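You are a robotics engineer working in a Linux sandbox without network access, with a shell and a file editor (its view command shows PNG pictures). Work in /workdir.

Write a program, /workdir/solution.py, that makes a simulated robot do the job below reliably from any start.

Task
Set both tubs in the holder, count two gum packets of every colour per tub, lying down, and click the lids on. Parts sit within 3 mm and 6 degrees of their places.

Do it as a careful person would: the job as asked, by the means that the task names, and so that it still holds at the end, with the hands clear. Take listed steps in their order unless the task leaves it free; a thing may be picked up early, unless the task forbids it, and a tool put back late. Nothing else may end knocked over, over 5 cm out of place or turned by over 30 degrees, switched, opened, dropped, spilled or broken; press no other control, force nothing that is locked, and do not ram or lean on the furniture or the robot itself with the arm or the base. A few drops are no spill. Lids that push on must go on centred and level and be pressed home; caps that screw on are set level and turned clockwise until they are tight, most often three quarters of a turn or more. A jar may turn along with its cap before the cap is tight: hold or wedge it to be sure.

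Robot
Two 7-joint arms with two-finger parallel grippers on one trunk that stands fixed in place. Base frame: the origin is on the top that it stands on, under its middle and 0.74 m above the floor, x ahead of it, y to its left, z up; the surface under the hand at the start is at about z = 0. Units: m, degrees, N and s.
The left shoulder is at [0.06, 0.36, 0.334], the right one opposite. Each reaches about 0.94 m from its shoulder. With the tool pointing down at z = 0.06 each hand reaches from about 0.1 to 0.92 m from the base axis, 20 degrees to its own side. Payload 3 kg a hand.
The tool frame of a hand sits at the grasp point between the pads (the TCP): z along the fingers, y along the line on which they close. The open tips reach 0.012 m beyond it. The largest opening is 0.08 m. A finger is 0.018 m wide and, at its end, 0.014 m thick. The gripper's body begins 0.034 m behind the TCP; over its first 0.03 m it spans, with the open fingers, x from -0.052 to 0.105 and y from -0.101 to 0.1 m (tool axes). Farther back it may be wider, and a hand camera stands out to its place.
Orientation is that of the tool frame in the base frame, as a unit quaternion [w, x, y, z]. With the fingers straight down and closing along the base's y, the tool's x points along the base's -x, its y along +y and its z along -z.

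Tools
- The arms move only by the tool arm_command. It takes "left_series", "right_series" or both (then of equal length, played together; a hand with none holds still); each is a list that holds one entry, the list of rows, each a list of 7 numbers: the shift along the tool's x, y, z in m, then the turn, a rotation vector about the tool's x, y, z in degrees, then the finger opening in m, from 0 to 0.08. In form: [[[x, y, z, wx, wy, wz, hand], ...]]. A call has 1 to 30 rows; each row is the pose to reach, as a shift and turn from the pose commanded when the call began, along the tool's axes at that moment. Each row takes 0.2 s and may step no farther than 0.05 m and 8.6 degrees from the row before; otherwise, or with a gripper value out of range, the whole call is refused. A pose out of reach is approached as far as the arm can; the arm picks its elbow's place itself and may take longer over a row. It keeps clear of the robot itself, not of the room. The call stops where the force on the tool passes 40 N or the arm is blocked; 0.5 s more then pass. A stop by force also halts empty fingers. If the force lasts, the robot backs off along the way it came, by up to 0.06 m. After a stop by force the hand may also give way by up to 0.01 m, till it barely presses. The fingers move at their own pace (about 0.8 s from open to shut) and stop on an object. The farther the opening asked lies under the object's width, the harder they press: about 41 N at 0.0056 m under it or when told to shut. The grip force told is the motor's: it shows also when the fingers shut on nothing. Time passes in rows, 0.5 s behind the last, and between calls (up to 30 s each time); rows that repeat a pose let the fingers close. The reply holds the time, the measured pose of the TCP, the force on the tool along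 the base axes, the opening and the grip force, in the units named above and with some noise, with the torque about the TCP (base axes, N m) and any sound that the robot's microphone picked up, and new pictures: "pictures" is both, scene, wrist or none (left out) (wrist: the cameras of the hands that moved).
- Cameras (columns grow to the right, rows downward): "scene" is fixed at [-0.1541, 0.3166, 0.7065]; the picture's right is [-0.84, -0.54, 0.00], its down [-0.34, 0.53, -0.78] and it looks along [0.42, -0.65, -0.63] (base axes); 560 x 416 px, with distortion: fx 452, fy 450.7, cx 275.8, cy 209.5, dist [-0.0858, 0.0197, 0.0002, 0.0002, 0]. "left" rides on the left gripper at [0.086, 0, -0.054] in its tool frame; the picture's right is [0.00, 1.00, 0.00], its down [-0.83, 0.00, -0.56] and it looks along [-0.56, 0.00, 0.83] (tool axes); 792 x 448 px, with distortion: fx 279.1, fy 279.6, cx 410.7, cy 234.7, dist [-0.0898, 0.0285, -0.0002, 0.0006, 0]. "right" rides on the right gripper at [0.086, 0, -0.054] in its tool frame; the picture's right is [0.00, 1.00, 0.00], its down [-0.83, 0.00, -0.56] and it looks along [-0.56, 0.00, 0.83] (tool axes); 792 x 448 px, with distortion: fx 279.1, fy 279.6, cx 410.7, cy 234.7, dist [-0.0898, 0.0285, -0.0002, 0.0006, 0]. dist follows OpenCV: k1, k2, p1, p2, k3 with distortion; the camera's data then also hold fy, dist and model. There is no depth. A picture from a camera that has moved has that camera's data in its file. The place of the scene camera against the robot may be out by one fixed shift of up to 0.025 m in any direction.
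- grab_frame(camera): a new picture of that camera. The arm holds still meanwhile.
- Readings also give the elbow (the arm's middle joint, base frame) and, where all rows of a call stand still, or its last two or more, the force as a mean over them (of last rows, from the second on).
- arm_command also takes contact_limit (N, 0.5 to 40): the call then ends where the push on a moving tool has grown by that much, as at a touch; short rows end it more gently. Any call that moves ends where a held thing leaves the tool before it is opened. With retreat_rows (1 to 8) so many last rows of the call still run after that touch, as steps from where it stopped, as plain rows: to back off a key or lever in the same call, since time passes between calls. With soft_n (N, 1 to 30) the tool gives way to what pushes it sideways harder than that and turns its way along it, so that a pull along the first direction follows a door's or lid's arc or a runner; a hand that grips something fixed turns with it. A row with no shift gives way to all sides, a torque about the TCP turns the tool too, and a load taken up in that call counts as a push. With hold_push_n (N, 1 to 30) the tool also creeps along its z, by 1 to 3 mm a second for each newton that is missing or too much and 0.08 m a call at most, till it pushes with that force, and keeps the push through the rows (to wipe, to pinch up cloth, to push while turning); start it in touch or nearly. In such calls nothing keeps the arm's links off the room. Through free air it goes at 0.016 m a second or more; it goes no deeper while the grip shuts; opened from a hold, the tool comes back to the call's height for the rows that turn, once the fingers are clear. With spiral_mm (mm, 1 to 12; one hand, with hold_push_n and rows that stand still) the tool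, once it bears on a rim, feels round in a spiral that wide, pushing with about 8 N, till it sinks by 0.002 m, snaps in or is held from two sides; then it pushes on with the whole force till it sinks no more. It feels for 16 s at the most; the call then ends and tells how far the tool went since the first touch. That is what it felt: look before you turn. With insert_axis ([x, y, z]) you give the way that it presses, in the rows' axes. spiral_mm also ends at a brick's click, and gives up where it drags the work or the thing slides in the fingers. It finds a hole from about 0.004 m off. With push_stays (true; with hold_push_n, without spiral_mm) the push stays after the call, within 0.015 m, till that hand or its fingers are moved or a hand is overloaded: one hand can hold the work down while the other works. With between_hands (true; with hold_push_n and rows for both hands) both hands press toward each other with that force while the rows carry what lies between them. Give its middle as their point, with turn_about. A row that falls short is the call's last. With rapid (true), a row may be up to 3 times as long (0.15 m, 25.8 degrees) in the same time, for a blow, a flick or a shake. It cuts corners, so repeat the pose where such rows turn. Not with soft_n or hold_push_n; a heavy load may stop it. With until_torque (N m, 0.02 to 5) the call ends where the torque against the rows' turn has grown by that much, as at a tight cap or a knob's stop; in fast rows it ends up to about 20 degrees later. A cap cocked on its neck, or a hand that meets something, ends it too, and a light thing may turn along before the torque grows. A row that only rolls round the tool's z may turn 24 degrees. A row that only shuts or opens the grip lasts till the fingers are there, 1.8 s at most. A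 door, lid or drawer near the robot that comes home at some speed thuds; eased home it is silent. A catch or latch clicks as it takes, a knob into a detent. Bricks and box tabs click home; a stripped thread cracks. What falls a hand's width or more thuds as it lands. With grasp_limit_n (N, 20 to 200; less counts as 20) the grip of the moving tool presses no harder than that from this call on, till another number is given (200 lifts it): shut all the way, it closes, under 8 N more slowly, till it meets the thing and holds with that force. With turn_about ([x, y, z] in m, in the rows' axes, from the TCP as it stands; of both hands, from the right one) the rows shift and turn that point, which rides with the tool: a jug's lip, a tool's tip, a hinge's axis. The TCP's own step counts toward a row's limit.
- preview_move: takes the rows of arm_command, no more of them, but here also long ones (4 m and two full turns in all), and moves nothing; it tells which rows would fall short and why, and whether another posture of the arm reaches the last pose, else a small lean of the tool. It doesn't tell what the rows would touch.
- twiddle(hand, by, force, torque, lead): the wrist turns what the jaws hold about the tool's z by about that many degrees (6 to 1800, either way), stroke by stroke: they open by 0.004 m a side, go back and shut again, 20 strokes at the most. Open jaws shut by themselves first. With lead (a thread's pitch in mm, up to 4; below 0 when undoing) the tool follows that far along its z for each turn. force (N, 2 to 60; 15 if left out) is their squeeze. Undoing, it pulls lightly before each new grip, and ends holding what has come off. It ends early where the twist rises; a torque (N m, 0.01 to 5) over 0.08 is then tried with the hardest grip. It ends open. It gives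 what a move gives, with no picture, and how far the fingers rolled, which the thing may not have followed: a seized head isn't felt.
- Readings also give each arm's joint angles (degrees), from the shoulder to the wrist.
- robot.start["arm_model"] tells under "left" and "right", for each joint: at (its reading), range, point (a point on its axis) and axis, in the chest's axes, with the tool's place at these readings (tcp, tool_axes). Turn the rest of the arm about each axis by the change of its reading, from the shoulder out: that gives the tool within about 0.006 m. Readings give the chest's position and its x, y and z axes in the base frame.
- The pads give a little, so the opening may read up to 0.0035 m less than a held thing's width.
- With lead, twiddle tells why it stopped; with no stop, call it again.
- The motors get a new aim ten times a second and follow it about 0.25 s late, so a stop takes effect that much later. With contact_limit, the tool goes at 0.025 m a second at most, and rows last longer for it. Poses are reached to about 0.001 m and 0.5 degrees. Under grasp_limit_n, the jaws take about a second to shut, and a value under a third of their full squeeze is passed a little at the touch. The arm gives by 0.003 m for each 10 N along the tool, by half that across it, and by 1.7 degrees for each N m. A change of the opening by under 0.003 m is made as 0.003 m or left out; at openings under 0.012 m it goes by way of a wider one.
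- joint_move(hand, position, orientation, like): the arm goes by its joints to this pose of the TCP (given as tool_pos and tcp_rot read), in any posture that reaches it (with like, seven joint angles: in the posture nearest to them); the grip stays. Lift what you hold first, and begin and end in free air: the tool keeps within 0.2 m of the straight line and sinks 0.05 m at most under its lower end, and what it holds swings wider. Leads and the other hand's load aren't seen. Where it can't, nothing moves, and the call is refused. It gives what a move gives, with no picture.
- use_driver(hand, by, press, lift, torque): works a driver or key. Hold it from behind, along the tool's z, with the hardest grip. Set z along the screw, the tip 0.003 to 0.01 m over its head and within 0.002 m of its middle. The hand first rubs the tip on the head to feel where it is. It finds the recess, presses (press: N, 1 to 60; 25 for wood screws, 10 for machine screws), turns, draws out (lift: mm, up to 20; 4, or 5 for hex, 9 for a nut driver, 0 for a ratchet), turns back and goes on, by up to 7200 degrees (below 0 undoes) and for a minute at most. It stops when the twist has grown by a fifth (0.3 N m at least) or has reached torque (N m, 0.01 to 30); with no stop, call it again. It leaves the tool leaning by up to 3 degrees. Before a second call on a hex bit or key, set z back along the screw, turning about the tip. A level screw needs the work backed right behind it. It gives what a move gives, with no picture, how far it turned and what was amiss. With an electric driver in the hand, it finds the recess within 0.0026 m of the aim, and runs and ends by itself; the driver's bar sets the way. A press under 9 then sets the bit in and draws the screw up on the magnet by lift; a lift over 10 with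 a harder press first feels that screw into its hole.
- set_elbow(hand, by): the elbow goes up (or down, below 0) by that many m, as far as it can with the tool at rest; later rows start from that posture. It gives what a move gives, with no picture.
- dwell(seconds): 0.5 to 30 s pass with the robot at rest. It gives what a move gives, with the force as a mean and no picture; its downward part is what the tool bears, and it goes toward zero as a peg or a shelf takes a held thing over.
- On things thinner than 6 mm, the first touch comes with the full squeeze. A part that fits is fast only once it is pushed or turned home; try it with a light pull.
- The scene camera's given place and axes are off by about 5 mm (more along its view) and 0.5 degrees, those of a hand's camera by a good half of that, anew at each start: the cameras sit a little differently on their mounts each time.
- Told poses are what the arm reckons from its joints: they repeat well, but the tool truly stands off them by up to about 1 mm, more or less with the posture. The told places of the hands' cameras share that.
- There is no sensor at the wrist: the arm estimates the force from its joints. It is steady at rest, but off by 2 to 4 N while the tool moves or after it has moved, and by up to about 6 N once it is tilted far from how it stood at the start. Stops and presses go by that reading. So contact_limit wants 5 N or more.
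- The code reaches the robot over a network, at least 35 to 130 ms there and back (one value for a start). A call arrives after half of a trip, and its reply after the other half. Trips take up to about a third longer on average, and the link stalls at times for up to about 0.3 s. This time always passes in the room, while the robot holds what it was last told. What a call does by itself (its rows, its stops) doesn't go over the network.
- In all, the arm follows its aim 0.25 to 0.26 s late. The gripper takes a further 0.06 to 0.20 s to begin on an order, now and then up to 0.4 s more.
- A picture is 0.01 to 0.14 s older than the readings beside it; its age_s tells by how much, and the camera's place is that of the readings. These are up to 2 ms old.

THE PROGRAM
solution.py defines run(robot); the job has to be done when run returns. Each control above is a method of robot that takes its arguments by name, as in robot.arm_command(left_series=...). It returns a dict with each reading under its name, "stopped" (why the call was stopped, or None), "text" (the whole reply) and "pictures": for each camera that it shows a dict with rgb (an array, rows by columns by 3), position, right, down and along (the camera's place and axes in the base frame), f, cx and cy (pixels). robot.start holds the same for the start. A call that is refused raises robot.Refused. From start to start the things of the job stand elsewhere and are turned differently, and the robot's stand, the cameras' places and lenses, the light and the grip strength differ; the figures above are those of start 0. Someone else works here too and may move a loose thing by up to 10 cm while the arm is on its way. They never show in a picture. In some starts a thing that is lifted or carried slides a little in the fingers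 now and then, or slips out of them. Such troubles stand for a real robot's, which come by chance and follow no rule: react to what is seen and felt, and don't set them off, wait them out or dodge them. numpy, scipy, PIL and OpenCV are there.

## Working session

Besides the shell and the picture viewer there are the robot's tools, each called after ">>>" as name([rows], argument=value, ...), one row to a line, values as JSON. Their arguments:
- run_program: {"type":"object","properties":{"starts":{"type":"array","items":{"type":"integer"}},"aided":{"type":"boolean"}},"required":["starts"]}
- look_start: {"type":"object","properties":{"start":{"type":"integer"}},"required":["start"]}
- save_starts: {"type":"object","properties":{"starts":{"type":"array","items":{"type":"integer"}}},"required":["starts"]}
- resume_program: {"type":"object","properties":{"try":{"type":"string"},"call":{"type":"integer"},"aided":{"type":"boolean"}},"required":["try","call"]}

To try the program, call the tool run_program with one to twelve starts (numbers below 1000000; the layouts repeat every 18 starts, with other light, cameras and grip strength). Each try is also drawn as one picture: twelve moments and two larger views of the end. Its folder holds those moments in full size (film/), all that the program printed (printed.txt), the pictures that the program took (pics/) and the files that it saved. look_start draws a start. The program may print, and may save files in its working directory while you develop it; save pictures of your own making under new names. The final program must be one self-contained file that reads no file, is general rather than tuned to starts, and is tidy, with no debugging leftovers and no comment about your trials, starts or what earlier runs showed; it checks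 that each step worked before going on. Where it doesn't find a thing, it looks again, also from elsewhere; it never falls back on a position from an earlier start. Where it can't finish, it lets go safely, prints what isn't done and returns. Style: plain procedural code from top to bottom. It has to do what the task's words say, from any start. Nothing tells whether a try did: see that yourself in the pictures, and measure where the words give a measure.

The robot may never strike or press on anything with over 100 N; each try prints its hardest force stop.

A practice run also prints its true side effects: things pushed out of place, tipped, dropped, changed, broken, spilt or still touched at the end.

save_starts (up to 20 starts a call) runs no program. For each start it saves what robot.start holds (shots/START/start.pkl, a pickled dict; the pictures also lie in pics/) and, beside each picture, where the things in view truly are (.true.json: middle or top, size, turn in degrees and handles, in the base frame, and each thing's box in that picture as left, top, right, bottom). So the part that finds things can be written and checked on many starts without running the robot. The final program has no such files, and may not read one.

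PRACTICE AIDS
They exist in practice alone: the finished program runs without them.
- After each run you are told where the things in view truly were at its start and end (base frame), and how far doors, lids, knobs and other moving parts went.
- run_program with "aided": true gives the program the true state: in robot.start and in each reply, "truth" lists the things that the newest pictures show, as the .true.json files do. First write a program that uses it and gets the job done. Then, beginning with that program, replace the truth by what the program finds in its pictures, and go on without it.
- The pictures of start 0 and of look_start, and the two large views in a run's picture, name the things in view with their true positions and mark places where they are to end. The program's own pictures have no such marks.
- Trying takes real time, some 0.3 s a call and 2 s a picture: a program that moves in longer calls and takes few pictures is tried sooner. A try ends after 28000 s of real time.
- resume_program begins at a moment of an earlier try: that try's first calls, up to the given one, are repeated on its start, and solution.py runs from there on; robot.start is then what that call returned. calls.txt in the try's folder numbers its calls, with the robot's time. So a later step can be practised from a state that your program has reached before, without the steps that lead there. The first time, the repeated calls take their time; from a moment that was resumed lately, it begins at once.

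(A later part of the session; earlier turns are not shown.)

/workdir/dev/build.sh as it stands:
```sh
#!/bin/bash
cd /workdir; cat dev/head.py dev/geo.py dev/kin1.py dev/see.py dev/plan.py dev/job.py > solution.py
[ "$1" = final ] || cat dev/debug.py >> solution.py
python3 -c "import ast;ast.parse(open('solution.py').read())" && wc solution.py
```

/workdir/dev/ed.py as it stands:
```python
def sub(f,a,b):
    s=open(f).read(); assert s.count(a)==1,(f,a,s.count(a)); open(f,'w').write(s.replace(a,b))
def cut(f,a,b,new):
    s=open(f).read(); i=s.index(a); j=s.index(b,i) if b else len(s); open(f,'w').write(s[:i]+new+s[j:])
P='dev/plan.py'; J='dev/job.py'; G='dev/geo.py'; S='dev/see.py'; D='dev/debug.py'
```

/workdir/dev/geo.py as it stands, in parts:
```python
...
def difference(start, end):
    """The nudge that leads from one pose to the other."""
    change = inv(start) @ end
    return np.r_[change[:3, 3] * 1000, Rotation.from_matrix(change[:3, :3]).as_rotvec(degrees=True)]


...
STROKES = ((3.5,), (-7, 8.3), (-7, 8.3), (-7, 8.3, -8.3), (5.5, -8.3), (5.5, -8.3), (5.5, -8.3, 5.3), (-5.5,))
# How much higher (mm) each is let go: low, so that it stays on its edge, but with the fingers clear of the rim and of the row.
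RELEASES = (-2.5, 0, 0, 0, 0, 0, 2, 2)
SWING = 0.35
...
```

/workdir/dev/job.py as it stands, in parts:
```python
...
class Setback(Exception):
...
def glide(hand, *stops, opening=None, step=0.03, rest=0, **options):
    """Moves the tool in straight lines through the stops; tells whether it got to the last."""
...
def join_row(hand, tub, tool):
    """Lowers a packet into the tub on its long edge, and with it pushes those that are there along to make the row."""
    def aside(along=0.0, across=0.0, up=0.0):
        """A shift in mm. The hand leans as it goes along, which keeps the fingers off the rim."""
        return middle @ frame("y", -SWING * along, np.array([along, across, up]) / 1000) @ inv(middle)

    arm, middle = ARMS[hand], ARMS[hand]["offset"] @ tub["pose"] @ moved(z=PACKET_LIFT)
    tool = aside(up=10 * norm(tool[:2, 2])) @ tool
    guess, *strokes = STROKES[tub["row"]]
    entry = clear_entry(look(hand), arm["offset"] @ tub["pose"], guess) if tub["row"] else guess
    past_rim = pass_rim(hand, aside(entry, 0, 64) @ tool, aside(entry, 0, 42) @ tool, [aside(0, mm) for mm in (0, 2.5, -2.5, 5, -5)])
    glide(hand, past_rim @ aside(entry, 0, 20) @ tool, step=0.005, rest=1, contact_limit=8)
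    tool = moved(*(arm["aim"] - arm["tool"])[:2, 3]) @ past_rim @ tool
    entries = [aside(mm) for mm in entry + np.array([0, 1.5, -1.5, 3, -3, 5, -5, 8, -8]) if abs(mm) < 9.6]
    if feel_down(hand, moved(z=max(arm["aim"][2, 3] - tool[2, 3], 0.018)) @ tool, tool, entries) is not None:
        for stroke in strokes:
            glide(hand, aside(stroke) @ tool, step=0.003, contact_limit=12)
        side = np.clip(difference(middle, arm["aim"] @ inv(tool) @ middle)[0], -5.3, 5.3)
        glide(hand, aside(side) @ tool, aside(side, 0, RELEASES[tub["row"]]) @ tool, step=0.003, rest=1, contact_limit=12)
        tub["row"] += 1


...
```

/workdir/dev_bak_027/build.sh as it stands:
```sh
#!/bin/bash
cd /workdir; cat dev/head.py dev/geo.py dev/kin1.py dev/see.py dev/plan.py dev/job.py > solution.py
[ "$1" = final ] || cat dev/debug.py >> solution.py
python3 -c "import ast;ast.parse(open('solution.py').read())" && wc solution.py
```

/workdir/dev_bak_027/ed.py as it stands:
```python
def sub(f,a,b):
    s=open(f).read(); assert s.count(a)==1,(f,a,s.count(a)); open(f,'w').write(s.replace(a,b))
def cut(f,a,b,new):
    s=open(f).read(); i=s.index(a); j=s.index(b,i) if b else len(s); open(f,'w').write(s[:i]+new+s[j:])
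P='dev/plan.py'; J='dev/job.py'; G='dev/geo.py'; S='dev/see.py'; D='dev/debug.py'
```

```bash
cd /workdir; cp -r dev dev_bak_028; cat > /tmp/e.py <<'EOF'
exec(open('dev/ed.py').read())
sub(G, '''# How much higher (mm) each is let go: low, so that it stays on its edge, but with the fingers clear of the rim and of the row.
RELEASES = (-2.5, 0, 0, 0, 0, 0, 2, 2)''', '''# Where each is let go (mm): how far along at most, and how much higher. Low, so that it stays on its edge, but with the
# fingers clear of the rim and of the row.
RELEASES = ((3.5, -2.5),) * 3 + ((5.3, 0),) * 3 + ((5.3, 2),) * 2''')
sub(J, '''        side = np.clip(difference(middle, arm["aim"] @ inv(tool) @ middle)[0], -5.3, 5.3)
        glide(hand, aside(side) @ tool, aside(side, 0, RELEASES[tub["row"]]) @ tool, step=0.003, rest=1, contact_limit=12)''',
'''        limit, up = RELEASES[tub["row"]]
        side = np.clip(difference(middle, arm["aim"] @ inv(tool) @ middle)[0], -limit, limit)
        glide(hand, aside(side) @ tool, aside(side, 0, up) @ tool, step=0.003, rest=1, contact_limit=12)''')
EOF
python3 /tmp/e.py; dev/build.sh; cat dev/debug.py
```

```text
 1915 12509 97146 solution.py


# ================================================================ development only
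import pickle, time, sys, os, traceback
_LOG = open("log.txt", "w"); _REC = open("rec.pkl", "wb"); _VIEWS = open("views.pkl", "wb")
_D = {"calls": 0, "pics": 0, "truth": None, "t0": time.time(), "setbacks": []}
np.set_printoptions(precision=4, suppress=True, linewidth=200)
def log(*a): print(*a, file=_LOG, flush=True)
def _p(T):
    if T is None: return "None"
    return "(%.4f %.4f %.4f y%.1f)" % (*T[:3, 3], np.degrees(np.arctan2(T[1, 0], T[0, 0])) % 180)
def _true(kind, T):
    key = "packet" if kind in PACKETS else kind
    c = [t for t in _D["truth"] or [] if key in t["name"].split()[-1]]
    if not c or T is None: return ""
    mid = apply(T, (0, 0, MODELS[kind]["size"][2] / 2))
    t = min(c, key=lambda t: norm(mid - t["centre"]))
    return "err[%.1f %.1f %.1f mm %.1f deg tilt %s]" % (*((mid - t["centre"]) * 1000), (np.degrees(np.arctan2(T[1, 0], T[0, 0])) - t["yaw"] + 90) % 180 - 90, t.get("tilt"))
class _Proxy:
    def __init__(s, r): s.r = r; s.Refused = r.Refused; s.start = r.start; s.keep("start", {}, r.start)
    def keep(s, name, kw, r):
        r = dict(r); pics = r.get("pictures") or {}
        r["pictures"] = {k: {**p, "rgb": cv2.imencode(".png", p["rgb"])[1]} for k, p in pics.items()}
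        pickle.dump((name, kw, r), _REC); _REC.flush()
        if pics and r.get("truth"): _D["truth"] = r["truth"]
    def __getattr__(s, name):
        def call(**kw):
            f = sys._getframe(1); who = []
            while f and len(who) < 2:
                if f.f_code.co_name not in ("glide", "go", "call", "wrapped", "look", "<genexpr>", "<listcomp>"): who.append(f.f_code.co_name)
                f = f.f_back
            _D["calls"] += 1
            try: r = getattr(s.r, name)(**kw)
            except s.Refused as e:
                log(_D["calls"], name, "REFUSED", *((kw["hand"], np.round(kw["position"], 3), np.round(kw["like"]).tolist()) if name == "joint_move" else (e,))); pickle.dump((name, kw, str(e)), _REC); raise
            s.keep(name, kw, r)
            h = kw.get("hand") or ("left" if "left_series" in kw else "right")
            extra = {k[:40]: str(v)[:90] for k, v in r.items() if k not in ("text", "t", "pictures", "truth", "stopped", "chest position", "chest axes", "head pan, tilt") and not k.startswith(("left_", "right_", "stopped", "left joints allow", "right joints allow"))}
            off = "" if name != "joint_move" else "like-off %.0f" % abs(np.array(kw["like"]) - r[h + "_joint angles"]).max()
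            log(_D["calls"], "t%.0f" % r["t"], "<".join(who), name[:5], h[0], r[h + "_tool_pos"], "F", r[h + "_ft_force"], "op", r[h + "_opening"],
                np.round(r[h + "_joint angles"]).astype(int).tolist(), off, ("STOP " + r["stopped"][:110]) if r["stopped"] else "", extra or "")
            return r
        return call
def _wrap(name, after=None, before=None):
    f = globals()[name]
    def wrapped(*a, **k):
        t = time.process_time(); b = before and before(*a, **k); r = f(*a, **k)
        if after: after(r, time.process_time() - t, b, *a, **k)
        return r
    globals()[name] = wrapped
def _snap(v, dt, b, hand, *a):
    _D["pics"] += 1; v["id"] = _D["calls"]
    load = ARMS[hand]["load"]; f = sys._getframe(2); who = []
    while f and len(who) < 5: who.append(f.f_code.co_name); f = f.f_back
    pickle.dump({"id": v["id"], "hand": hand, "tool": v["tool"], "opening": v["opening"], "who": who, "mount": dict(MOUNT), "table": dict(TABLE_TONE), "fixed": list(FIXED),
                 "things": [{"kind": t["kind"], "pose": t["pose"], "on": bool(t.get("on")), "packets": list(t.get("packets", []))} for t in THINGS],
                 "load": load and {"kind": load["thing"]["kind"], "hold": load["hold"]}}, _VIEWS); _VIEWS.flush()
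    if "close_tub" in who[:4] and "find_again" not in who and _D["truth"]: log("     lids", [(t["name"][-3:], t["centre"], t["yaw"], t.get("tilt")) for t in _D["truth"] if t["name"][-3:] in ("lid", "tub") and norm(np.array(t["centre"][:2]) - v["tool"][:2, 3]) < 0.05])
    if "add_packet" in who[:3] and not load and "find_again" not in who and "come_down" not in who and _D["truth"]:
        for tub in things_of("tub"):
            I = inv(tub["pose"]); P = [(apply(I, t["centre"]) * 1000, t) for t in _D["truth"] if "packet" in t["name"]]
            log("     in tub", sorted((round(p[0]), round(p[1]), round(p[2]), round((t["yaw"] - np.degrees(np.arctan2(I[0, 1], I[0, 0]))) % 180 - 90), t.get("tilt")) for p, t in P if abs(p[0]) < 40 and abs(p[1]) < 30 and p[2] < 70))
    if load and _D["truth"]: log("     hold", _true(load["thing"]["kind"], v["tool"] @ load["hold"]))
_wrap("snap", _snap)
_wrap("fit_outline", lambda r, *a, **k: _D.__setitem__("sup", _D.get("sup", []) + [round(r[1], 2)]))
def _refit(r, dt, b, thing, views, *a, **k):
    log("     refit", thing["kind"], r, _D["sup"], _p(thing["pose"]), "moved %.1f" % (1000 * apart(b, thing["pose"])), _true(thing["kind"], thing["pose"]), "%.1fs" % dt)
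_wrap("refit", _refit, lambda thing, *a, **k: (_D.__setitem__("sup", []), thing["pose"])[1])
def _way(w): return w and (w["thing"]["kind"], _p(w["thing"]["pose"]), w["name"], round(w["cost"], 1), _p(w.get("to")))
_wrap("come_down", None, lambda w: log("== come_down", _way(w)))
_wrap("make_out", lambda r, dt, *a: log("== made out", r and (r["kind"], _p(r["pose"]), "up", r["pose"][2, :3].round(2), round(r["sure"], 2), _true(r["kind"], r["pose"])), "%.0fs" % dt))
_wrap("plan_easing", lambda r, dt, *a: log("== easing", _way(r), "%.0fs" % dt))
_wrap("plan_route", lambda r, dt, *a: (dt > 1.5 or r is None) and log("     route", r and len(r), "%.1fs" % dt, ARMS[a[1]]["joints"], a[2]))
_wrap("tune", lambda r, dt, b, hand, holder: log("== tune", hand, b, "->", difference(np.eye(4), MOUNT[hand]), _p(ARMS[hand]["offset"] @ holder["pose"]), "%.1fs" % dt), lambda hand, holder: difference(np.eye(4), MOUNT[hand]))
_wrap("find_everything", lambda *a: [log("  ", t["kind"], _p(t["pose"]), round(t.get("sure", 0), 2)) for t in THINGS])
for _n in ("seat_tub", "add_packet", "close_tub", "find_again", "set_down", "tidy_rack"):
    _wrap(_n, None, lambda *a, n=_n: log("=====", n, *[x for x in a if isinstance(x, str)]))
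_wrap("clear_entry", lambda r, dt, b, v, p, g: log("     entry %.1f -> %.1f" % (g, r)))
_wrap("measure_hold", lambda r, dt, b, hand: log("     lid hold", difference(ARMS[hand]["load"]["hold"], r), _D["sup"], _true("lid", ARMS[hand]["tool"] @ r)), lambda hand: _D.__setitem__("sup", []))
_print = print
def print(*a, **k):
    if k: return _print(*a, **k)
    _print("!!!!!", *a, file=_LOG, flush=True)
    if a[0] == "Setback:":
        _D["setbacks"].append("%d %s" % (_D["calls"], a[1]))
        if len(_D["setbacks"]) > MAX_SETBACKS: raise KeyboardInterrupt
    else: _print(*a)
MAX_SETBACKS = 24
_run = run
def run(robot):
    try: _run(_Proxy(robot))
    except BaseException:
        log(traceback.format_exc()); _print(traceback.format_exc()[-300:])
    _print("calls", _D["calls"], "pics", _D["pics"], "real %.0fs cpu %.0fs" % (time.time() - _D["t0"], time.process_time()), "setbacks", len(_D["setbacks"]), _D["setbacks"][:4])
```

>>> run_program(starts=[300,301,302,303,304,305,306,307,308,309,310,311], aided=true)

```text
start 300: the program ran to its end; ended at 868 s after 505 calls; force stops 0; side effects: none; picture: runs/029_start300/film.png
truly, at the start (base frame, m): clear gum tub middle [0.45, -0.022, 0.033], turned -76.0 degrees; thick gum packet middle [0.189, -0.291, 0.019], turned -1.0 degrees; thick gum packet middle [0.189, -0.337, 0.019], turned -1.0 degrees; thick gum packet middle [0.235, 0.061, 0.019], turned 27.0 degrees; thick gum packet middle [0.262, 0.178, 0.019], turned 27.0 degrees; thick gum packet middle [0.283, 0.137, 0.019], turned 27.0 degrees; thick gum packet middle [0.304, 0.096, 0.019], turned 27.0 degrees; thick gum packet middle [0.171, 0.183, 0.019], turned 27.0 degrees; thick gum packet middle [0.192, 0.142, 0.019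], turned 27.0 degrees; clear gum tub middle [0.469, -0.159, 0.033], turned 72.0 degrees; thick gum packet middle [0.187, -0.429, 0.019], turned -1.0 degrees; thick gum packet middle [0.265, -0.431, 0.019], turned -1.0 degrees; thick gum packet middle [0.267, -0.293, 0.019], turned -1.0 degrees; thick gum packet middle [0.267, -0.339, 0.019], turned -1.0 degrees; thick gum packet middle [0.188, -0.383, 0.019], turned -1.0 degrees; thick gum packet middle [0.266, -0.385, 0.019], turned -1.0 degrees
truly, at the end (base frame, m): clear gum tub middle [0.321, -0.029, 0.041], turned -90.0 degrees; thick gum packet middle [0.318, 0.003, 0.023], turned 0.0 degrees; thick gum packet middle [0.321, -0.022, 0.023], turned -180.0 degrees; thick gum packet middle [0.32, -0.125, 0.023], turned 0.0 degrees; thick gum packet middle [0.32, -0.146, 0.023], turned 0.0 degrees; thick gum packet middle [0.323, -0.043, 0.023], turned 180.0 degrees; thick gum packet middle [0.321, -0.051, 0.023], turned 0.0 degrees; thick gum packet middle [0.321, -0.154, 0.023], turned 180.0 degrees; clear gum tub middle [0.321, -0.131, 0.041], turned 90.0 degrees; thick gum packet middle [0.322, -0.005, 0.023], turned 0.0 degrees; thick gum packet middle [0.32, -0.013, 0.023], turned 0.0 degrees; thick gum packet middle [0.321, -0.034, 0.023], turned 0.0 degrees; thick gum packet middle [0.322, -0.137, 0.023], turned -180.0 degrees; thick gum packet middle [0.32, -0.162, 0.023], turned 180.0 degrees; red tub lid middle [0.321, -0.029, 0.076], turned 90.0 degrees; red tub lid middle [0.321, -0.131, 0.076], turned -90.0 degrees
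Both tubs are filled and closed.
calls 505 pics 96 real 954s cpu 40s setbacks 0 []

start 301: the program ran to its end; ended at 1012 s after 543 calls; force stops 0; side effects: none; picture: runs/029_start301/film.png
truly, at the start (base frame, m): clear gum tub middle [0.397, -0.191, 0.033], turned 92.0 degrees; thick gum packet middle [0.205, -0.413, 0.019], turned -20.0 degrees; thick gum packet middle [0.189, -0.456, 0.019], turned -20.0 degrees; thick gum packet middle [0.275, -0.022, 0.019], turned 37.0 degrees; thick gum packet middle [0.281, 0.099, 0.019], turned 37.0 degrees; thick gum packet middle [0.309, 0.062, 0.019], turned 37.0 degrees; thick gum packet middle [0.337, 0.026, 0.019], turned 37.0 degrees; thick gum packet middle [0.192, 0.088, 0.019], turned 37.0 degrees; thick gum packet middle [0.22, 0.051, 0.019], turned 37.0 degrees; clear gum tub middle [0.155, -0.193, 0.033], turned -91.0 degrees; thick gum packet middle [0.158, -0.543, 0.019], turned -20.0 degrees; thick gum packet middle [0.232, -0.569, 0.019], turned -20.0 degrees; thick gum packet middle [0.278, -0.439, 0.019], turned -20.0 degrees; thick gum packet middle [0.263, -0.483, 0.019], turned -20.0 degrees; thick gum packet middle [0.174, -0.499, 0.019], turned -20.0 degrees; thick gum packet middle [0.247, -0.526, 0.019], turned -20.0 degrees
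truly, at the end (base frame, m): clear gum tub middle [0.321, -0.177, 0.041], turned -90.0 degrees; thick gum packet middle [0.319, -0.153, 0.023], turned 0.0 degrees; thick gum packet middle [0.321, -0.258, 0.023], turned 0.0 degrees; thick gum packet middle [0.321, -0.162, 0.023], turned 0.0 degrees; thick gum packet middle [0.321, -0.17, 0.023], turned 0.0 degrees; thick gum packet middle [0.322, -0.182, 0.023], turned 0.0 degrees; thick gum packet middle [0.32, -0.191, 0.023], turned 0.0 degrees; thick gum packet middle [0.321, -0.313, 0.023], turned -180.0 degrees; thick gum packet middle [0.321, -0.199, 0.023], turned 0.0 degrees; clear gum tub middle [0.321, -0.282, 0.041], turned 90.0 degrees; thick gum packet middle [0.323, -0.25, 0.023], turned 1.0 degrees; thick gum packet middle [0.321, -0.145, 0.023], turned 0.0 degrees; thick gum packet middle [0.322, -0.266, 0.023], turned 0.0 degrees; thick gum packet middle [0.32, -0.275, 0.023], turned 0.0 degrees; thick gum packet middle [0.321, -0.287, 0.023], turned 0.0 degrees; thick gum packet middle [0.32, -0.297, 0.023], turned 0.0 degrees
Both tubs are filled and closed.
calls 543 pics 105 real 1095s cpu 141s setbacks 0 []

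start 302: the program ran to its end; ended at 1108 s after 597 calls; force stops 0; side effects: none; picture: runs/029_start302/film.png
truly, at the start (base frame, m): clear gum tub middle [0.42, 0.092, 0.033], turned 30.0 degrees; thick gum packet middle [0.25, -0.317, 0.019], turned 0.0 degrees; thick gum packet middle [0.25, -0.363, 0.019], turned 0.0 degrees; thick gum packet middle [0.241, 0.109, 0.019], turned 0.0 degrees; thick gum packet middle [0.319, 0.201, 0.019], turned 0.0 degrees; thick gum packet middle [0.319, 0.155, 0.019], turned 0.0 degrees; thick gum packet middle [0.319, 0.109, 0.019], turned 0.0 degrees; thick gum packet middle [0.241, 0.247, 0.019], turned 0.0 degrees; thick gum packet middle [0.241, 0.201, 0.019], turned 0.0 degrees; clear gum tub middle [0.37, -0.106, 0.033], turned -156.0 degrees; thick gum packet middle [0.251, -0.455, 0.019], turned 0.0 degrees; thick gum packet middle [0.329, -0.455, 0.019], turned 0.0 degrees; thick gum packet middle [0.328, -0.317, 0.019], turned 0.0 degrees; thick gum packet middle [0.328, -0.363, 0.019], turned 0.0 degrees; thick gum packet middle [0.251, -0.409, 0.019], turned 0.0 degrees; thick gum packet middle [0.329, -0.409, 0.019], turned 0.0 degrees
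truly, at the end (base frame, m): clear gum tub middle [0.27, -0.027, 0.041], turned -90.0 degrees; thick gum packet middle [0.269, -0.1, 0.023], turned 180.0 degrees; thick gum packet middle [0.271, -0.021, 0.023], turned -180.0 degrees; thick gum packet middle [0.27, -0.012, 0.023], turned 1.0 degrees; thick gum packet middle [0.271, -0.051, 0.023], turned 0.0 degrees; clear gum tub middle [0.271, -0.132, 0.041], turned -90.0 degrees; thick gum packet middle [0.272, -0.004, 0.023], turned 1.0 degrees; thick gum packet middle [0.27, 0.005, 0.023], turned 0.0 degrees; thick gum packet middle [0.271, -0.033, 0.023], turned 0.0 degrees; thick gum packet middle [0.273, -0.042, 0.023], turned 0.0 degrees; thick gum packet middle [0.272, -0.059, 0.023], turned -180.0 degrees; red tub lid middle [0.271, -0.132, 0.076], turned 90.0 degrees; red tub lid middle [0.27, -0.027, 0.076], turned -90.0 degrees; wooden lollipop rack middle [0.24, 1.005, 0.016], turned -90.0 degrees; black tree stand middle [0.275, 0.76, 0.077], turned -90.0 degrees; lollipop middle [0.24, 0.622, 0.053], turned -16.0 degrees
Both tubs are filled and closed.
calls 597 pics 109 real 1115s cpu 98s setbacks 3 ['493 a lid is not where it was', '546 the left arm has no clear way', '551 the left arm has no clear way']

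start 303: the program ran to its end; ended at 950 s after 527 calls; force stops 0; side effects: none; picture: runs/029_start303/film.png
truly, at the start (base frame, m): clear gum tub middle [0.363, -0.13, 0.033], turned 8.0 degrees; thick gum packet middle [0.264, -0.286, 0.019], turned -32.0 degrees; thick gum packet middle [0.239, -0.325, 0.019], turned -32.0 degrees; thick gum packet middle [0.154, 0.117, 0.019], turned 13.0 degrees; thick gum packet middle [0.209, 0.224, 0.019], turned 13.0 degrees; thick gum packet middle [0.22, 0.179, 0.019], turned 13.0 degrees; thick gum packet middle [0.23, 0.134, 0.019], turned 13.0 degrees; thick gum packet middle [0.123, 0.251, 0.019], turned 13.0 degrees; thick gum packet middle [0.133, 0.206, 0.019], turned 13.0 degrees; clear gum tub middle [0.13, -0.123, 0.033], turned 1.0 degrees; thick gum packet middle [0.191, -0.404, 0.019], turned -32.0 degrees; thick gum packet middle [0.258, -0.444, 0.019], turned -32.0 degrees; thick gum packet middle [0.33, -0.327, 0.019], turned -32.0 degrees; thick gum packet middle [0.306, -0.366, 0.019], turned -32.0 degrees; thick gum packet middle [0.215, -0.364, 0.019], turned -32.0 degrees; thick gum packet middle [0.282, -0.405, 0.019], turned -32.0 degrees
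truly, at the end (base frame, m): clear gum tub middle [0.271, -0.029, 0.041], turned -90.0 degrees; thick gum packet middle [0.271, -0.013, 0.023], turned 180.0 degrees; thick gum packet middle [0.27, -0.022, 0.023], turned 180.0 degrees; thick gum packet middle [0.27, -0.044, 0.023], turned 180.0 degrees; thick gum packet middle [0.271, -0.052, 0.023], turned 0.0 degrees; clear gum tub middle [0.271, -0.131, 0.041], turned 90.0 degrees; thick gum packet middle [0.272, -0.005, 0.023], turned 0.0 degrees; thick gum packet middle [0.272, 0.003, 0.023], turned 180.0 degrees; thick gum packet middle [0.271, -0.033, 0.023], turned 0.0 degrees; red tub lid middle [0.271, -0.029, 0.076], turned -90.0 degrees; red tub lid middle [0.271, -0.131, 0.076], turned 90.0 degrees; black tree stand middle [0.275, 0.76, 0.077], turned -90.0 degrees; lollipop middle [0.24, 0.622, 0.053], turned -16.0 degrees; lollipop middle [0.241, 0.568, 0.053], turned 21.0 degrees
Both tubs are filled and closed.
calls 527 pics 99 real 983s cpu 50s setbacks 0 []

start 304: the program ran to its end; ended at 1014 s after 564 calls; force stops 0; side effects: none; picture: runs/029_start304/film.png
truly, at the start (base frame, m): clear gum tub middle [0.335, 0.05, 0.033], turned -150.0 degrees; thick gum packet middle [0.202, -0.238, 0.019], turned 8.0 degrees; thick gum packet middle [0.208, -0.284, 0.019], turned 8.0 degrees; thick gum packet middle [0.103, 0.114, 0.019], turned -3.0 degrees; thick gum packet middle [0.186, 0.202, 0.019], turned -3.0 degrees; thick gum packet middle [0.183, 0.156, 0.019], turned -3.0 degrees; thick gum packet middle [0.181, 0.11, 0.019], turned -3.0 degrees; thick gum packet middle [0.11, 0.252, 0.019], turned -3.0 degrees; thick gum packet middle [0.108,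 0.206, 0.019], turned -3.0 degrees; clear gum tub middle [0.347, -0.134, 0.033], turned -131.0 degrees; thick gum packet middle [0.22, -0.375, 0.019], turned 8.0 degrees; thick gum packet middle [0.297, -0.365, 0.019], turned 8.0 degrees; thick gum packet middle [0.279, -0.228, 0.019], turned 8.0 degrees; thick gum packet middle [0.285, -0.274, 0.019], turned 8.0 degrees; thick gum packet middle [0.214, -0.33, 0.019], turned 8.0 degrees; thick gum packet middle [0.291, -0.319, 0.019], turned 8.0 degrees
truly, at the end (base frame, m): clear gum tub middle [0.22, -0.131, 0.041], turned -90.0 degrees; thick gum packet middle [0.221, -0.108, 0.023], turned 179.0 degrees; thick gum packet middle [0.221, -0.005, 0.023], turned -179.0 degrees; thick gum packet middle [0.222, -0.125, 0.023], turned 0.0 degrees; thick gum packet middle [0.223, -0.021, 0.023], turned -179.0 degrees; thick gum packet middle [0.221, -0.043, 0.023], turned -179.0 degrees; thick gum packet middle [0.219, -0.139, 0.023], turned -180.0 degrees; thick gum packet middle [0.222, -0.163, 0.023], turned 0.0 degrees; thick gum packet middle [0.222, -0.155, 0.023], turned 0.0 degrees; clear gum tub middle [0.221, -0.027, 0.041], turned -90.0 degrees; thick gum packet middle [0.223, -0.099, 0.023], turned 0.0 degrees; thick gum packet middle [0.223, 0.004, 0.023], turned -179.0 degrees; thick gum packet middle [0.223, -0.116, 0.023], turned 179.0 degrees; thick gum packet middle [0.221, -0.013, 0.023], turned -179.0 degrees; thick gum packet middle [0.221, -0.147, 0.023], turned 0.0 degrees; thick gum packet middle [0.222, -0.033, 0.023], turned 179.0 degrees
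Both tubs are filled and closed.
calls 564 pics 108 real 1066s cpu 68s setbacks 2 ['400 the left hand was held up', '404 the left hand was held up']

start 305: the program ran to its end; ended at 878 s after 498 calls; force stops 0; side effects: none; picture: runs/029_start305/film.png
truly, at the start (base frame, m): clear gum tub middle [0.22, 0.062, 0.033], turned -141.0 degrees; thick gum packet middle [0.271, -0.216, 0.019], turned 8.0 degrees; thick gum packet middle [0.277, -0.262, 0.019], turned 8.0 degrees; thick gum packet middle [0.251, 0.214, 0.019], turned -11.0 degrees; thick gum packet middle [0.346, 0.289, 0.019], turned -11.0 degrees; thick gum packet middle [0.337, 0.244, 0.019], turned -11.0 degrees; thick gum packet middle [0.328, 0.199, 0.019], turned -11.0 degrees; thick gum packet middle [0.278, 0.35, 0.019], turned -11.0 degrees; thick gum packet middle [0.269, 0.305, 0.019], turned -11.0 degrees; clear gum tub middle [0.42, 0.092, 0.033], turned -95.0 degrees; thick gum packet middle [0.29, -0.353, 0.019], turned 8.0 degrees; thick gum packet middle [0.367, -0.343, 0.019], turned 8.0 degrees; thick gum packet middle [0.349, -0.206, 0.019], turned 8.0 degrees; thick gum packet middle [0.355, -0.252, 0.019], turned 8.0 degrees; thick gum packet middle [0.283, -0.308, 0.019], turned 8.0 degrees; thick gum packet middle [0.361, -0.297, 0.019], turned 8.0 degrees
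truly, at the end (base frame, m): clear gum tub middle [0.32, 0.022, 0.041], turned 90.0 degrees; thick gum packet middle [0.32, 0.053, 0.023], turned -180.0 degrees; thick gum packet middle [0.319, 0.037, 0.023], turned 0.0 degrees; thick gum packet middle [0.32, -0.001, 0.023], turned 0.0 degrees; clear gum tub middle [0.321, -0.081, 0.041], turned -90.0 degrees; thick gum packet middle [0.32, 0.045, 0.023], turned -180.0 degrees; thick gum packet middle [0.322, 0.029, 0.023], turned -180.0 degrees; thick gum packet middle [0.319, 0.017, 0.023], turned 180.0 degrees; thick gum packet middle [0.321, 0.007, 0.023], turned -180.0 degrees; red tub lid middle [0.32, 0.022, 0.076], turned -90.0 degrees; red tub lid middle [0.321, -0.081, 0.076], turned 90.0 degrees
Both tubs are filled and closed.
calls 498 pics 96 real 952s cpu 40s setbacks 0 []

start 306: the program ran to its end; ended at 1020 s after 546 calls; force stops 0; side effects: none; picture: runs/029_start306/film.png
truly, at the start (base frame, m): thick gum packet middle [0.167, -0.552, 0.019], turned 23.0 degrees; thick gum packet middle [0.185, -0.594, 0.019], turned 23.0 degrees; thick gum packet middle [0.313, -0.121, 0.019], turned -1.0 degrees; thick gum packet middle [0.392, -0.03, 0.019], turned -1.0 degrees; thick gum packet middle [0.391, -0.076, 0.019], turned -1.0 degrees; thick gum packet middle [0.391, -0.122, 0.019], turned -1.0 degrees; thick gum packet middle [0.315, 0.017, 0.019], turned -1.0 degrees; thick gum packet middle [0.314, -0.029, 0.019], turned -1.0 degrees; clear gum tub middle [0.418, -0.436, 0.033], turned 5.0 degrees; thick gum packet middle [0.222, -0.679, 0.019], turned 23.0 degrees; thick gum packet middle [0.294, -0.648, 0.019], turned 23.0 degrees; thick gum packet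 middle [0.239, -0.521, 0.019], turned 23.0 degrees; thick gum packet middle [0.257, -0.563, 0.019], turned 23.0 degrees; thick gum packet middle [0.204, -0.637, 0.019], turned 23.0 degrees; thick gum packet middle [0.275, -0.606, 0.019], turned 23.0 degrees; thick gum packet middle [0.313, -0.075, 0.019], turned -1.0 degrees
truly, at the end (base frame, m): clear gum tub middle [0.321, -0.277, 0.041], turned 90.0 degrees; thick gum packet middle [0.323, -0.398, 0.023], turned -179.0 degrees; thick gum packet middle [0.322, -0.389, 0.023], turned -179.0 degrees; thick gum packet middle [0.322, -0.406, 0.023], turned -179.0 degrees; clear gum tub middle [0.321, -0.383, 0.041], turned -90.0 degrees; thick gum packet middle [0.323, -0.415, 0.023], turned -179.0 degrees; red tub lid middle [0.321, -0.383, 0.076], turned -90.0 degrees; red tub lid middle [0.321, -0.277, 0.076], turned -90.0 degrees; wooden gum rack middle [0.213, -0.628, 0.007], turned -44.0 degrees
Both tubs are filled and closed.
calls 546 pics 102 real 1114s cpu 105s setbacks 0 []

start 307: the program ran to its end; ended at 977 s after 524 calls; force stops 0; side effects: none; picture: runs/029_start307/film.png
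truly, at the start (base frame, m): clear gum tub middle [0.426, 0.146, 0.033], turned -165.0 degrees; thick gum packet middle [0.256, -0.291, 0.019], turned 36.0 degrees; thick gum packet middle [0.283, -0.328, 0.019], turned 36.0 degrees; thick gum packet middle [0.226, 0.19, 0.019], turned 2.0 degrees; thick gum packet middle [0.3, 0.285, 0.019], turned 2.0 degrees; thick gum packet middle [0.302, 0.239, 0.019], turned 2.0 degrees; thick gum packet middle [0.304, 0.193, 0.019], turned 2.0 degrees; thick gum packet middle [0.221, 0.328, 0.019], turned 2.0 degrees; thick gum packet middle [0.222, 0.282, 0.019], turned 2.0 degrees; clear gum tub middle [0.495, -0.058, 0.033], turned -81.0 degrees; thick gum packet middle [0.338, -0.402, 0.019], turned 36.0 degrees; thick gum packet middle [0.401, -0.356, 0.019], turned 36.0 degrees; thick gum packet middle [0.319, -0.245, 0.019], turned 36.0 degrees; thick gum packet middle [0.346, -0.282, 0.019], turned 36.0 degrees; thick gum packet middle [0.311, -0.365, 0.019], turned 36.0 degrees; thick gum packet middle [0.373, -0.319, 0.019], turned 36.0 degrees
truly, at the end (base frame, m): thick gum packet middle [0.322, 0.055, 0.023], turned 0.0 degrees; thick gum packet middle [0.32, 0.029, 0.023], turned 180.0 degrees; clear gum tub middle [0.321, 0.023, 0.041], turned -90.0 degrees; thick gum packet middle [0.319, 0.047, 0.023], turned 0.0 degrees; thick gum packet middle [0.32, 0.039, 0.023], turned 0.0 degrees; thick gum packet middle [0.322, 0.017, 0.023], turned 0.0 degrees; thick gum packet middle [0.32, 0.007, 0.023], turned 0.0 degrees; red tub lid middle [0.32, -0.081, 0.076], turned 90.0 degrees; red tub lid middle [0.321, 0.023, 0.076], turned -90.0 degrees
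Both tubs are filled and closed.
calls 524 pics 99 real 990s cpu 44s setbacks 0 []

start 308: the program ran to its end; ended at 961 s after 523 calls; force stops 0; side effects: none; picture: runs/029_start308/film.png
truly, at the start (base frame, m): clear gum tub middle [0.524, 0.272, 0.033], turned 173.0 degrees; thick gum packet middle [0.33, -0.244, 0.019], turned -36.0 degrees; thick gum packet middle [0.303, -0.282, 0.019], turned -36.0 degrees; thick gum packet middle [0.239, 0.216, 0.019], turned -11.0 degrees; thick gum packet middle [0.334, 0.291, 0.019], turned -11.0 degrees; thick gum packet middle [0.325, 0.245, 0.019], turned -11.0 degrees; thick gum packet middle [0.316, 0.2, 0.019], turned -11.0 degrees; thick gum packet middle [0.266, 0.351, 0.019], turned -11.0 degrees; thick gum packet middle [0.257, 0.306, 0.019], turned -11.0 degrees; clear gum tub middle [0.428, -0.064, 0.033], turned 151.0 degrees; thick gum packet middle [0.25, -0.357, 0.019], turned -36.0 degrees; thick gum packet middle [0.314, -0.402, 0.019], turned -36.0 degrees; thick gum packet middle [0.394, -0.29, 0.019], turned -36.0 degrees; thick gum packet middle [0.367, -0.327, 0.019], turned -36.0 degrees; thick gum packet middle [0.277, -0.319, 0.019], turned -36.0 degrees; thick gum packet middle [0.34, -0.365, 0.019], turned -36.0 degrees
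truly, at the end (base frame, m): clear gum tub middle [0.321, 0.021, 0.041], turned 90.0 degrees; thick gum packet middle [0.32, 0.053, 0.023], turned -180.0 degrees; thick gum packet middle [0.321, 0.045, 0.023], turned -180.0 degrees; thick gum packet middle [0.321, 0.028, 0.023], turned 1.0 degrees; thick gum packet middle [0.32, 0.018, 0.023], turned 0.0 degrees; thick gum packet middle [0.32, 0.007, 0.023], turned 0.0 degrees; thick gum packet middle [0.32, 0.037, 0.023], turned 0.0 degrees; thick gum packet middle [0.321, -0.009, 0.023], turned 1.0 degrees; thick gum packet middle [0.321, -0.001, 0.023], turned 0.0 degrees; red tub lid middle [0.321, 0.021, 0.076], turned 90.0 degrees; red tub lid middle [0.321, -0.081, 0.076], turned -90.0 degrees
Both tubs are filled and closed.
calls 523 pics 96 real 985s cpu 42s setbacks 0 []

start 309: the program ran to its end; ended at 1194 s after 601 calls; force stops 0; side effects: none; picture: runs/029_start309/film.png
truly, at the start (base frame, m): thick gum packet middle [0.398, -0.121, 0.019], turned 2.0 degrees; thick gum packet middle [0.308, 0.259, 0.019], turned -2.0 degrees; thick gum packet middle [0.388, 0.349, 0.019], turned -2.0 degrees; thick gum packet middle [0.387, 0.303, 0.019], turned -2.0 degrees; thick gum packet middle [0.386, 0.257, 0.019], turned -2.0 degrees; thick gum packet middle [0.312, 0.397, 0.019], turned -2.0 degrees; thick gum packet middle [0.31, 0.351, 0.019], turned -2.0 degrees; clear gum tub middle [0.204, -0.35, 0.033], turned -12.0 degrees; thick gum packet middle [0.401, -0.213, 0.019], turned 2.0 degrees; thick gum packet middle [0.479, -0.21, 0.019], turned 2.0 degrees; thick gum packet middle [0.474, -0.072, 0.019], turned 2.0 degrees; thick gum packet middle [0.476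, -0.118, 0.019], turned 2.0 degrees; thick gum packet middle [0.399, -0.167, 0.019], turned 2.0 degrees; thick gum packet middle [0.477, -0.164, 0.019], turned 2.0 degrees; thick gum packet middle [0.309, 0.305, 0.019], turned -2.0 degrees; thick gum packet middle [0.39, 0.395, 0.019], turned -2.0 degrees
truly, at the end (base frame, m): clear gum tub middle [0.321, 0.017, 0.041], turned 90.0 degrees; thick gum packet middle [0.321, 0.153, 0.023], turned -180.0 degrees; thick gum packet middle [0.321, 0.145, 0.023], turned -180.0 degrees; thick gum packet middle [0.321, 0.032, 0.023], turned 0.0 degrees; clear gum tub middle [0.32, 0.122, 0.041], turned -90.0 degrees; thick gum packet middle [0.321, 0.137, 0.023], turned 0.0 degrees; thick gum packet middle [0.321, 0.128, 0.023], turned 180.0 degrees; red tub lid middle [0.321, 0.017, 0.076], turned -90.0 degrees; red tub lid middle [0.32, 0.122, 0.076], turned -91.0 degrees; wooden lollipop rack middle [0.29, 0.665, 0.016], turned -90.0 degrees
Both tubs are filled and closed.
calls 601 pics 128 real 1208s cpu 156s setbacks 4 ['73 the tub is not in the left hand', '118 the fingertips did not touch as planned', '125 the fingertips did not touch as planned', '139 a tub is not where it was']

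start 310: the program ran to its end; ended at 966 s after 543 calls; force stops 0; side effects: none; picture: runs/029_start310/film.png
truly, at the start (base frame, m): clear gum tub middle [0.588, 0.257, 0.033], turned 28.0 degrees; thick gum packet middle [0.294, -0.197, 0.019], turned -13.0 degrees; thick gum packet middle [0.283, -0.242, 0.019], turned -13.0 degrees; thick gum packet middle [0.184, 0.182, 0.019], turned -29.0 degrees; thick gum packet middle [0.297, 0.225, 0.019], turned -29.0 degrees; thick gum packet middle [0.274, 0.185, 0.019], turned -29.0 degrees; thick gum packet middle [0.252, 0.145, 0.019], turned -29.0 degrees; thick gum packet middle [0.251, 0.303, 0.019], turned -29.0 degrees; thick gum packet middle [0.228, 0.263, 0.019], turned -29.0 degrees; clear gum tub middle [0.416, 0.022, 0.033], turned -107.0 degrees; thick gum packet middle [0.262, -0.332, 0.019], turned -13.0 degrees; thick gum packet middle [0.338, -0.349, 0.019], turned -13.0 degrees; thick gum packet middle [0.369, -0.215, 0.019], turned -13.0 degrees; thick gum packet middle [0.359, -0.26, 0.019], turned -13.0 degrees; thick gum packet middle [0.273, -0.287, 0.019], turned -13.0 degrees; thick gum packet middle [0.349, -0.305, 0.019], turned -13.0 degrees
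truly, at the end (base frame, m): clear gum tub middle [0.32, 0.021, 0.041], turned 90.0 degrees; thick gum packet middle [0.322, 0.053, 0.023], turned 0.0 degrees; thick gum packet middle [0.321, 0.029, 0.023], turned 0.0 degrees; thick gum packet middle [0.323, -0.074, 0.023], turned 180.0 degrees; thick gum packet middle [0.321, 0.017, 0.023], turned 0.0 degrees; thick gum packet middle [0.321, 0.007, 0.023], turned 0.0 degrees; thick gum packet middle [0.322, -0.104, 0.023], turned 0.0 degrees; thick gum packet middle [0.321, -0.112, 0.023], turned 180.0 degrees; clear gum tub middle [0.321, -0.081, 0.041], turned -90.0 degrees; thick gum packet middle [0.32, 0.045, 0.023], turned -180.0 degrees; thick gum packet middle [0.32, 0.037, 0.023], turned -180.0 degrees; thick gum packet middle [0.321, -0.087, 0.023], turned -180.0 degrees; thick gum packet middle [0.321, -0.095, 0.023], turned 180.0 degrees; thick gum packet middle [0.321, -0.009, 0.023], turned 0.0 degrees; thick gum packet middle [0.321, -0.001, 0.023], turned 0.0 degrees; red tub lid middle [0.32, 0.021, 0.076], turned -90.0 degrees
Both tubs are filled and closed.
calls 543 pics 100 real 1002s cpu 59s setbacks 0 []

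start 311: the program ran to its end; ended at 891 s after 514 calls; force stops 0; side effects: none; picture: runs/029_start311/film.png
truly, at the start (base frame, m): clear gum tub middle [0.362, 0.022, 0.033], turned -7.0 degrees; thick gum packet middle [0.208, -0.215, 0.019], turned -10.0 degrees; thick gum packet middle [0.2, -0.261, 0.019], turned -10.0 degrees; thick gum packet middle [0.254, 0.156, 0.019], turned 1.0 degrees; thick gum packet middle [0.331, 0.249, 0.019], turned 1.0 degrees; thick gum packet middle [0.331, 0.203, 0.019], turned 1.0 degrees; thick gum packet middle [0.332, 0.157, 0.019], turned 1.0 degrees; thick gum packet middle [0.252, 0.294, 0.019], turned 1.0 degrees; thick gum packet middle [0.253, 0.248, 0.019], turned 1.0 degrees; clear gum tub middle [0.473, -0.271, 0.033], turned -84.0 degrees; thick gum packet middle [0.184, -0.351, 0.019], turned -10.0 degrees; thick gum packet middle [0.261, -0.365, 0.019], turned -10.0 degrees; thick gum packet middle [0.285, -0.229, 0.019], turned -10.0 degrees; thick gum packet middle [0.277, -0.274, 0.019], turned -10.0 degrees; thick gum packet middle [0.192, -0.306, 0.019], turned -10.0 degrees; thick gum packet middle [0.269, -0.319, 0.019], turned -10.0 degrees
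truly, at the end (base frame, m): clear gum tub middle [0.271, 0.022, 0.041], turned -90.0 degrees; thick gum packet middle [0.269, -0.059, 0.023], turned 0.0 degrees; thick gum packet middle [0.27, 0.053, 0.023], turned 0.0 degrees; thick gum packet middle [0.271, 0.028, 0.023], turned -180.0 degrees; thick gum packet middle [0.271, -0.075, 0.023], turned 0.0 degrees; thick gum packet middle [0.272, -0.089, 0.023], turned 0.0 degrees; thick gum packet middle [0.271, -0.097, 0.023], turned 0.0 degrees; thick gum packet middle [0.27, -0.002, 0.023], turned 0.0 degrees; thick gum packet middle [0.271, -0.105, 0.023], turned -180.0 degrees; clear gum tub middle [0.271, -0.082, 0.041], turned -90.0 degrees; thick gum packet middle [0.272, 0.045, 0.023], turned -180.0 degrees; thick gum packet middle [0.268, -0.051, 0.023], turned 0.0 degrees; thick gum packet middle [0.27, 0.037, 0.023], turned 0.0 degrees; thick gum packet middle [0.268, -0.067, 0.023], turned 0.0 degrees; thick gum packet middle [0.27, 0.016, 0.023], turned 180.0 degrees; thick gum packet middle [0.272, 0.006, 0.023], turned -180.0 degrees
Both tubs are filled and closed.
calls 514 pics 100 real 947s cpu 45s setbacks 1 ['70 a tub has been moved']
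```

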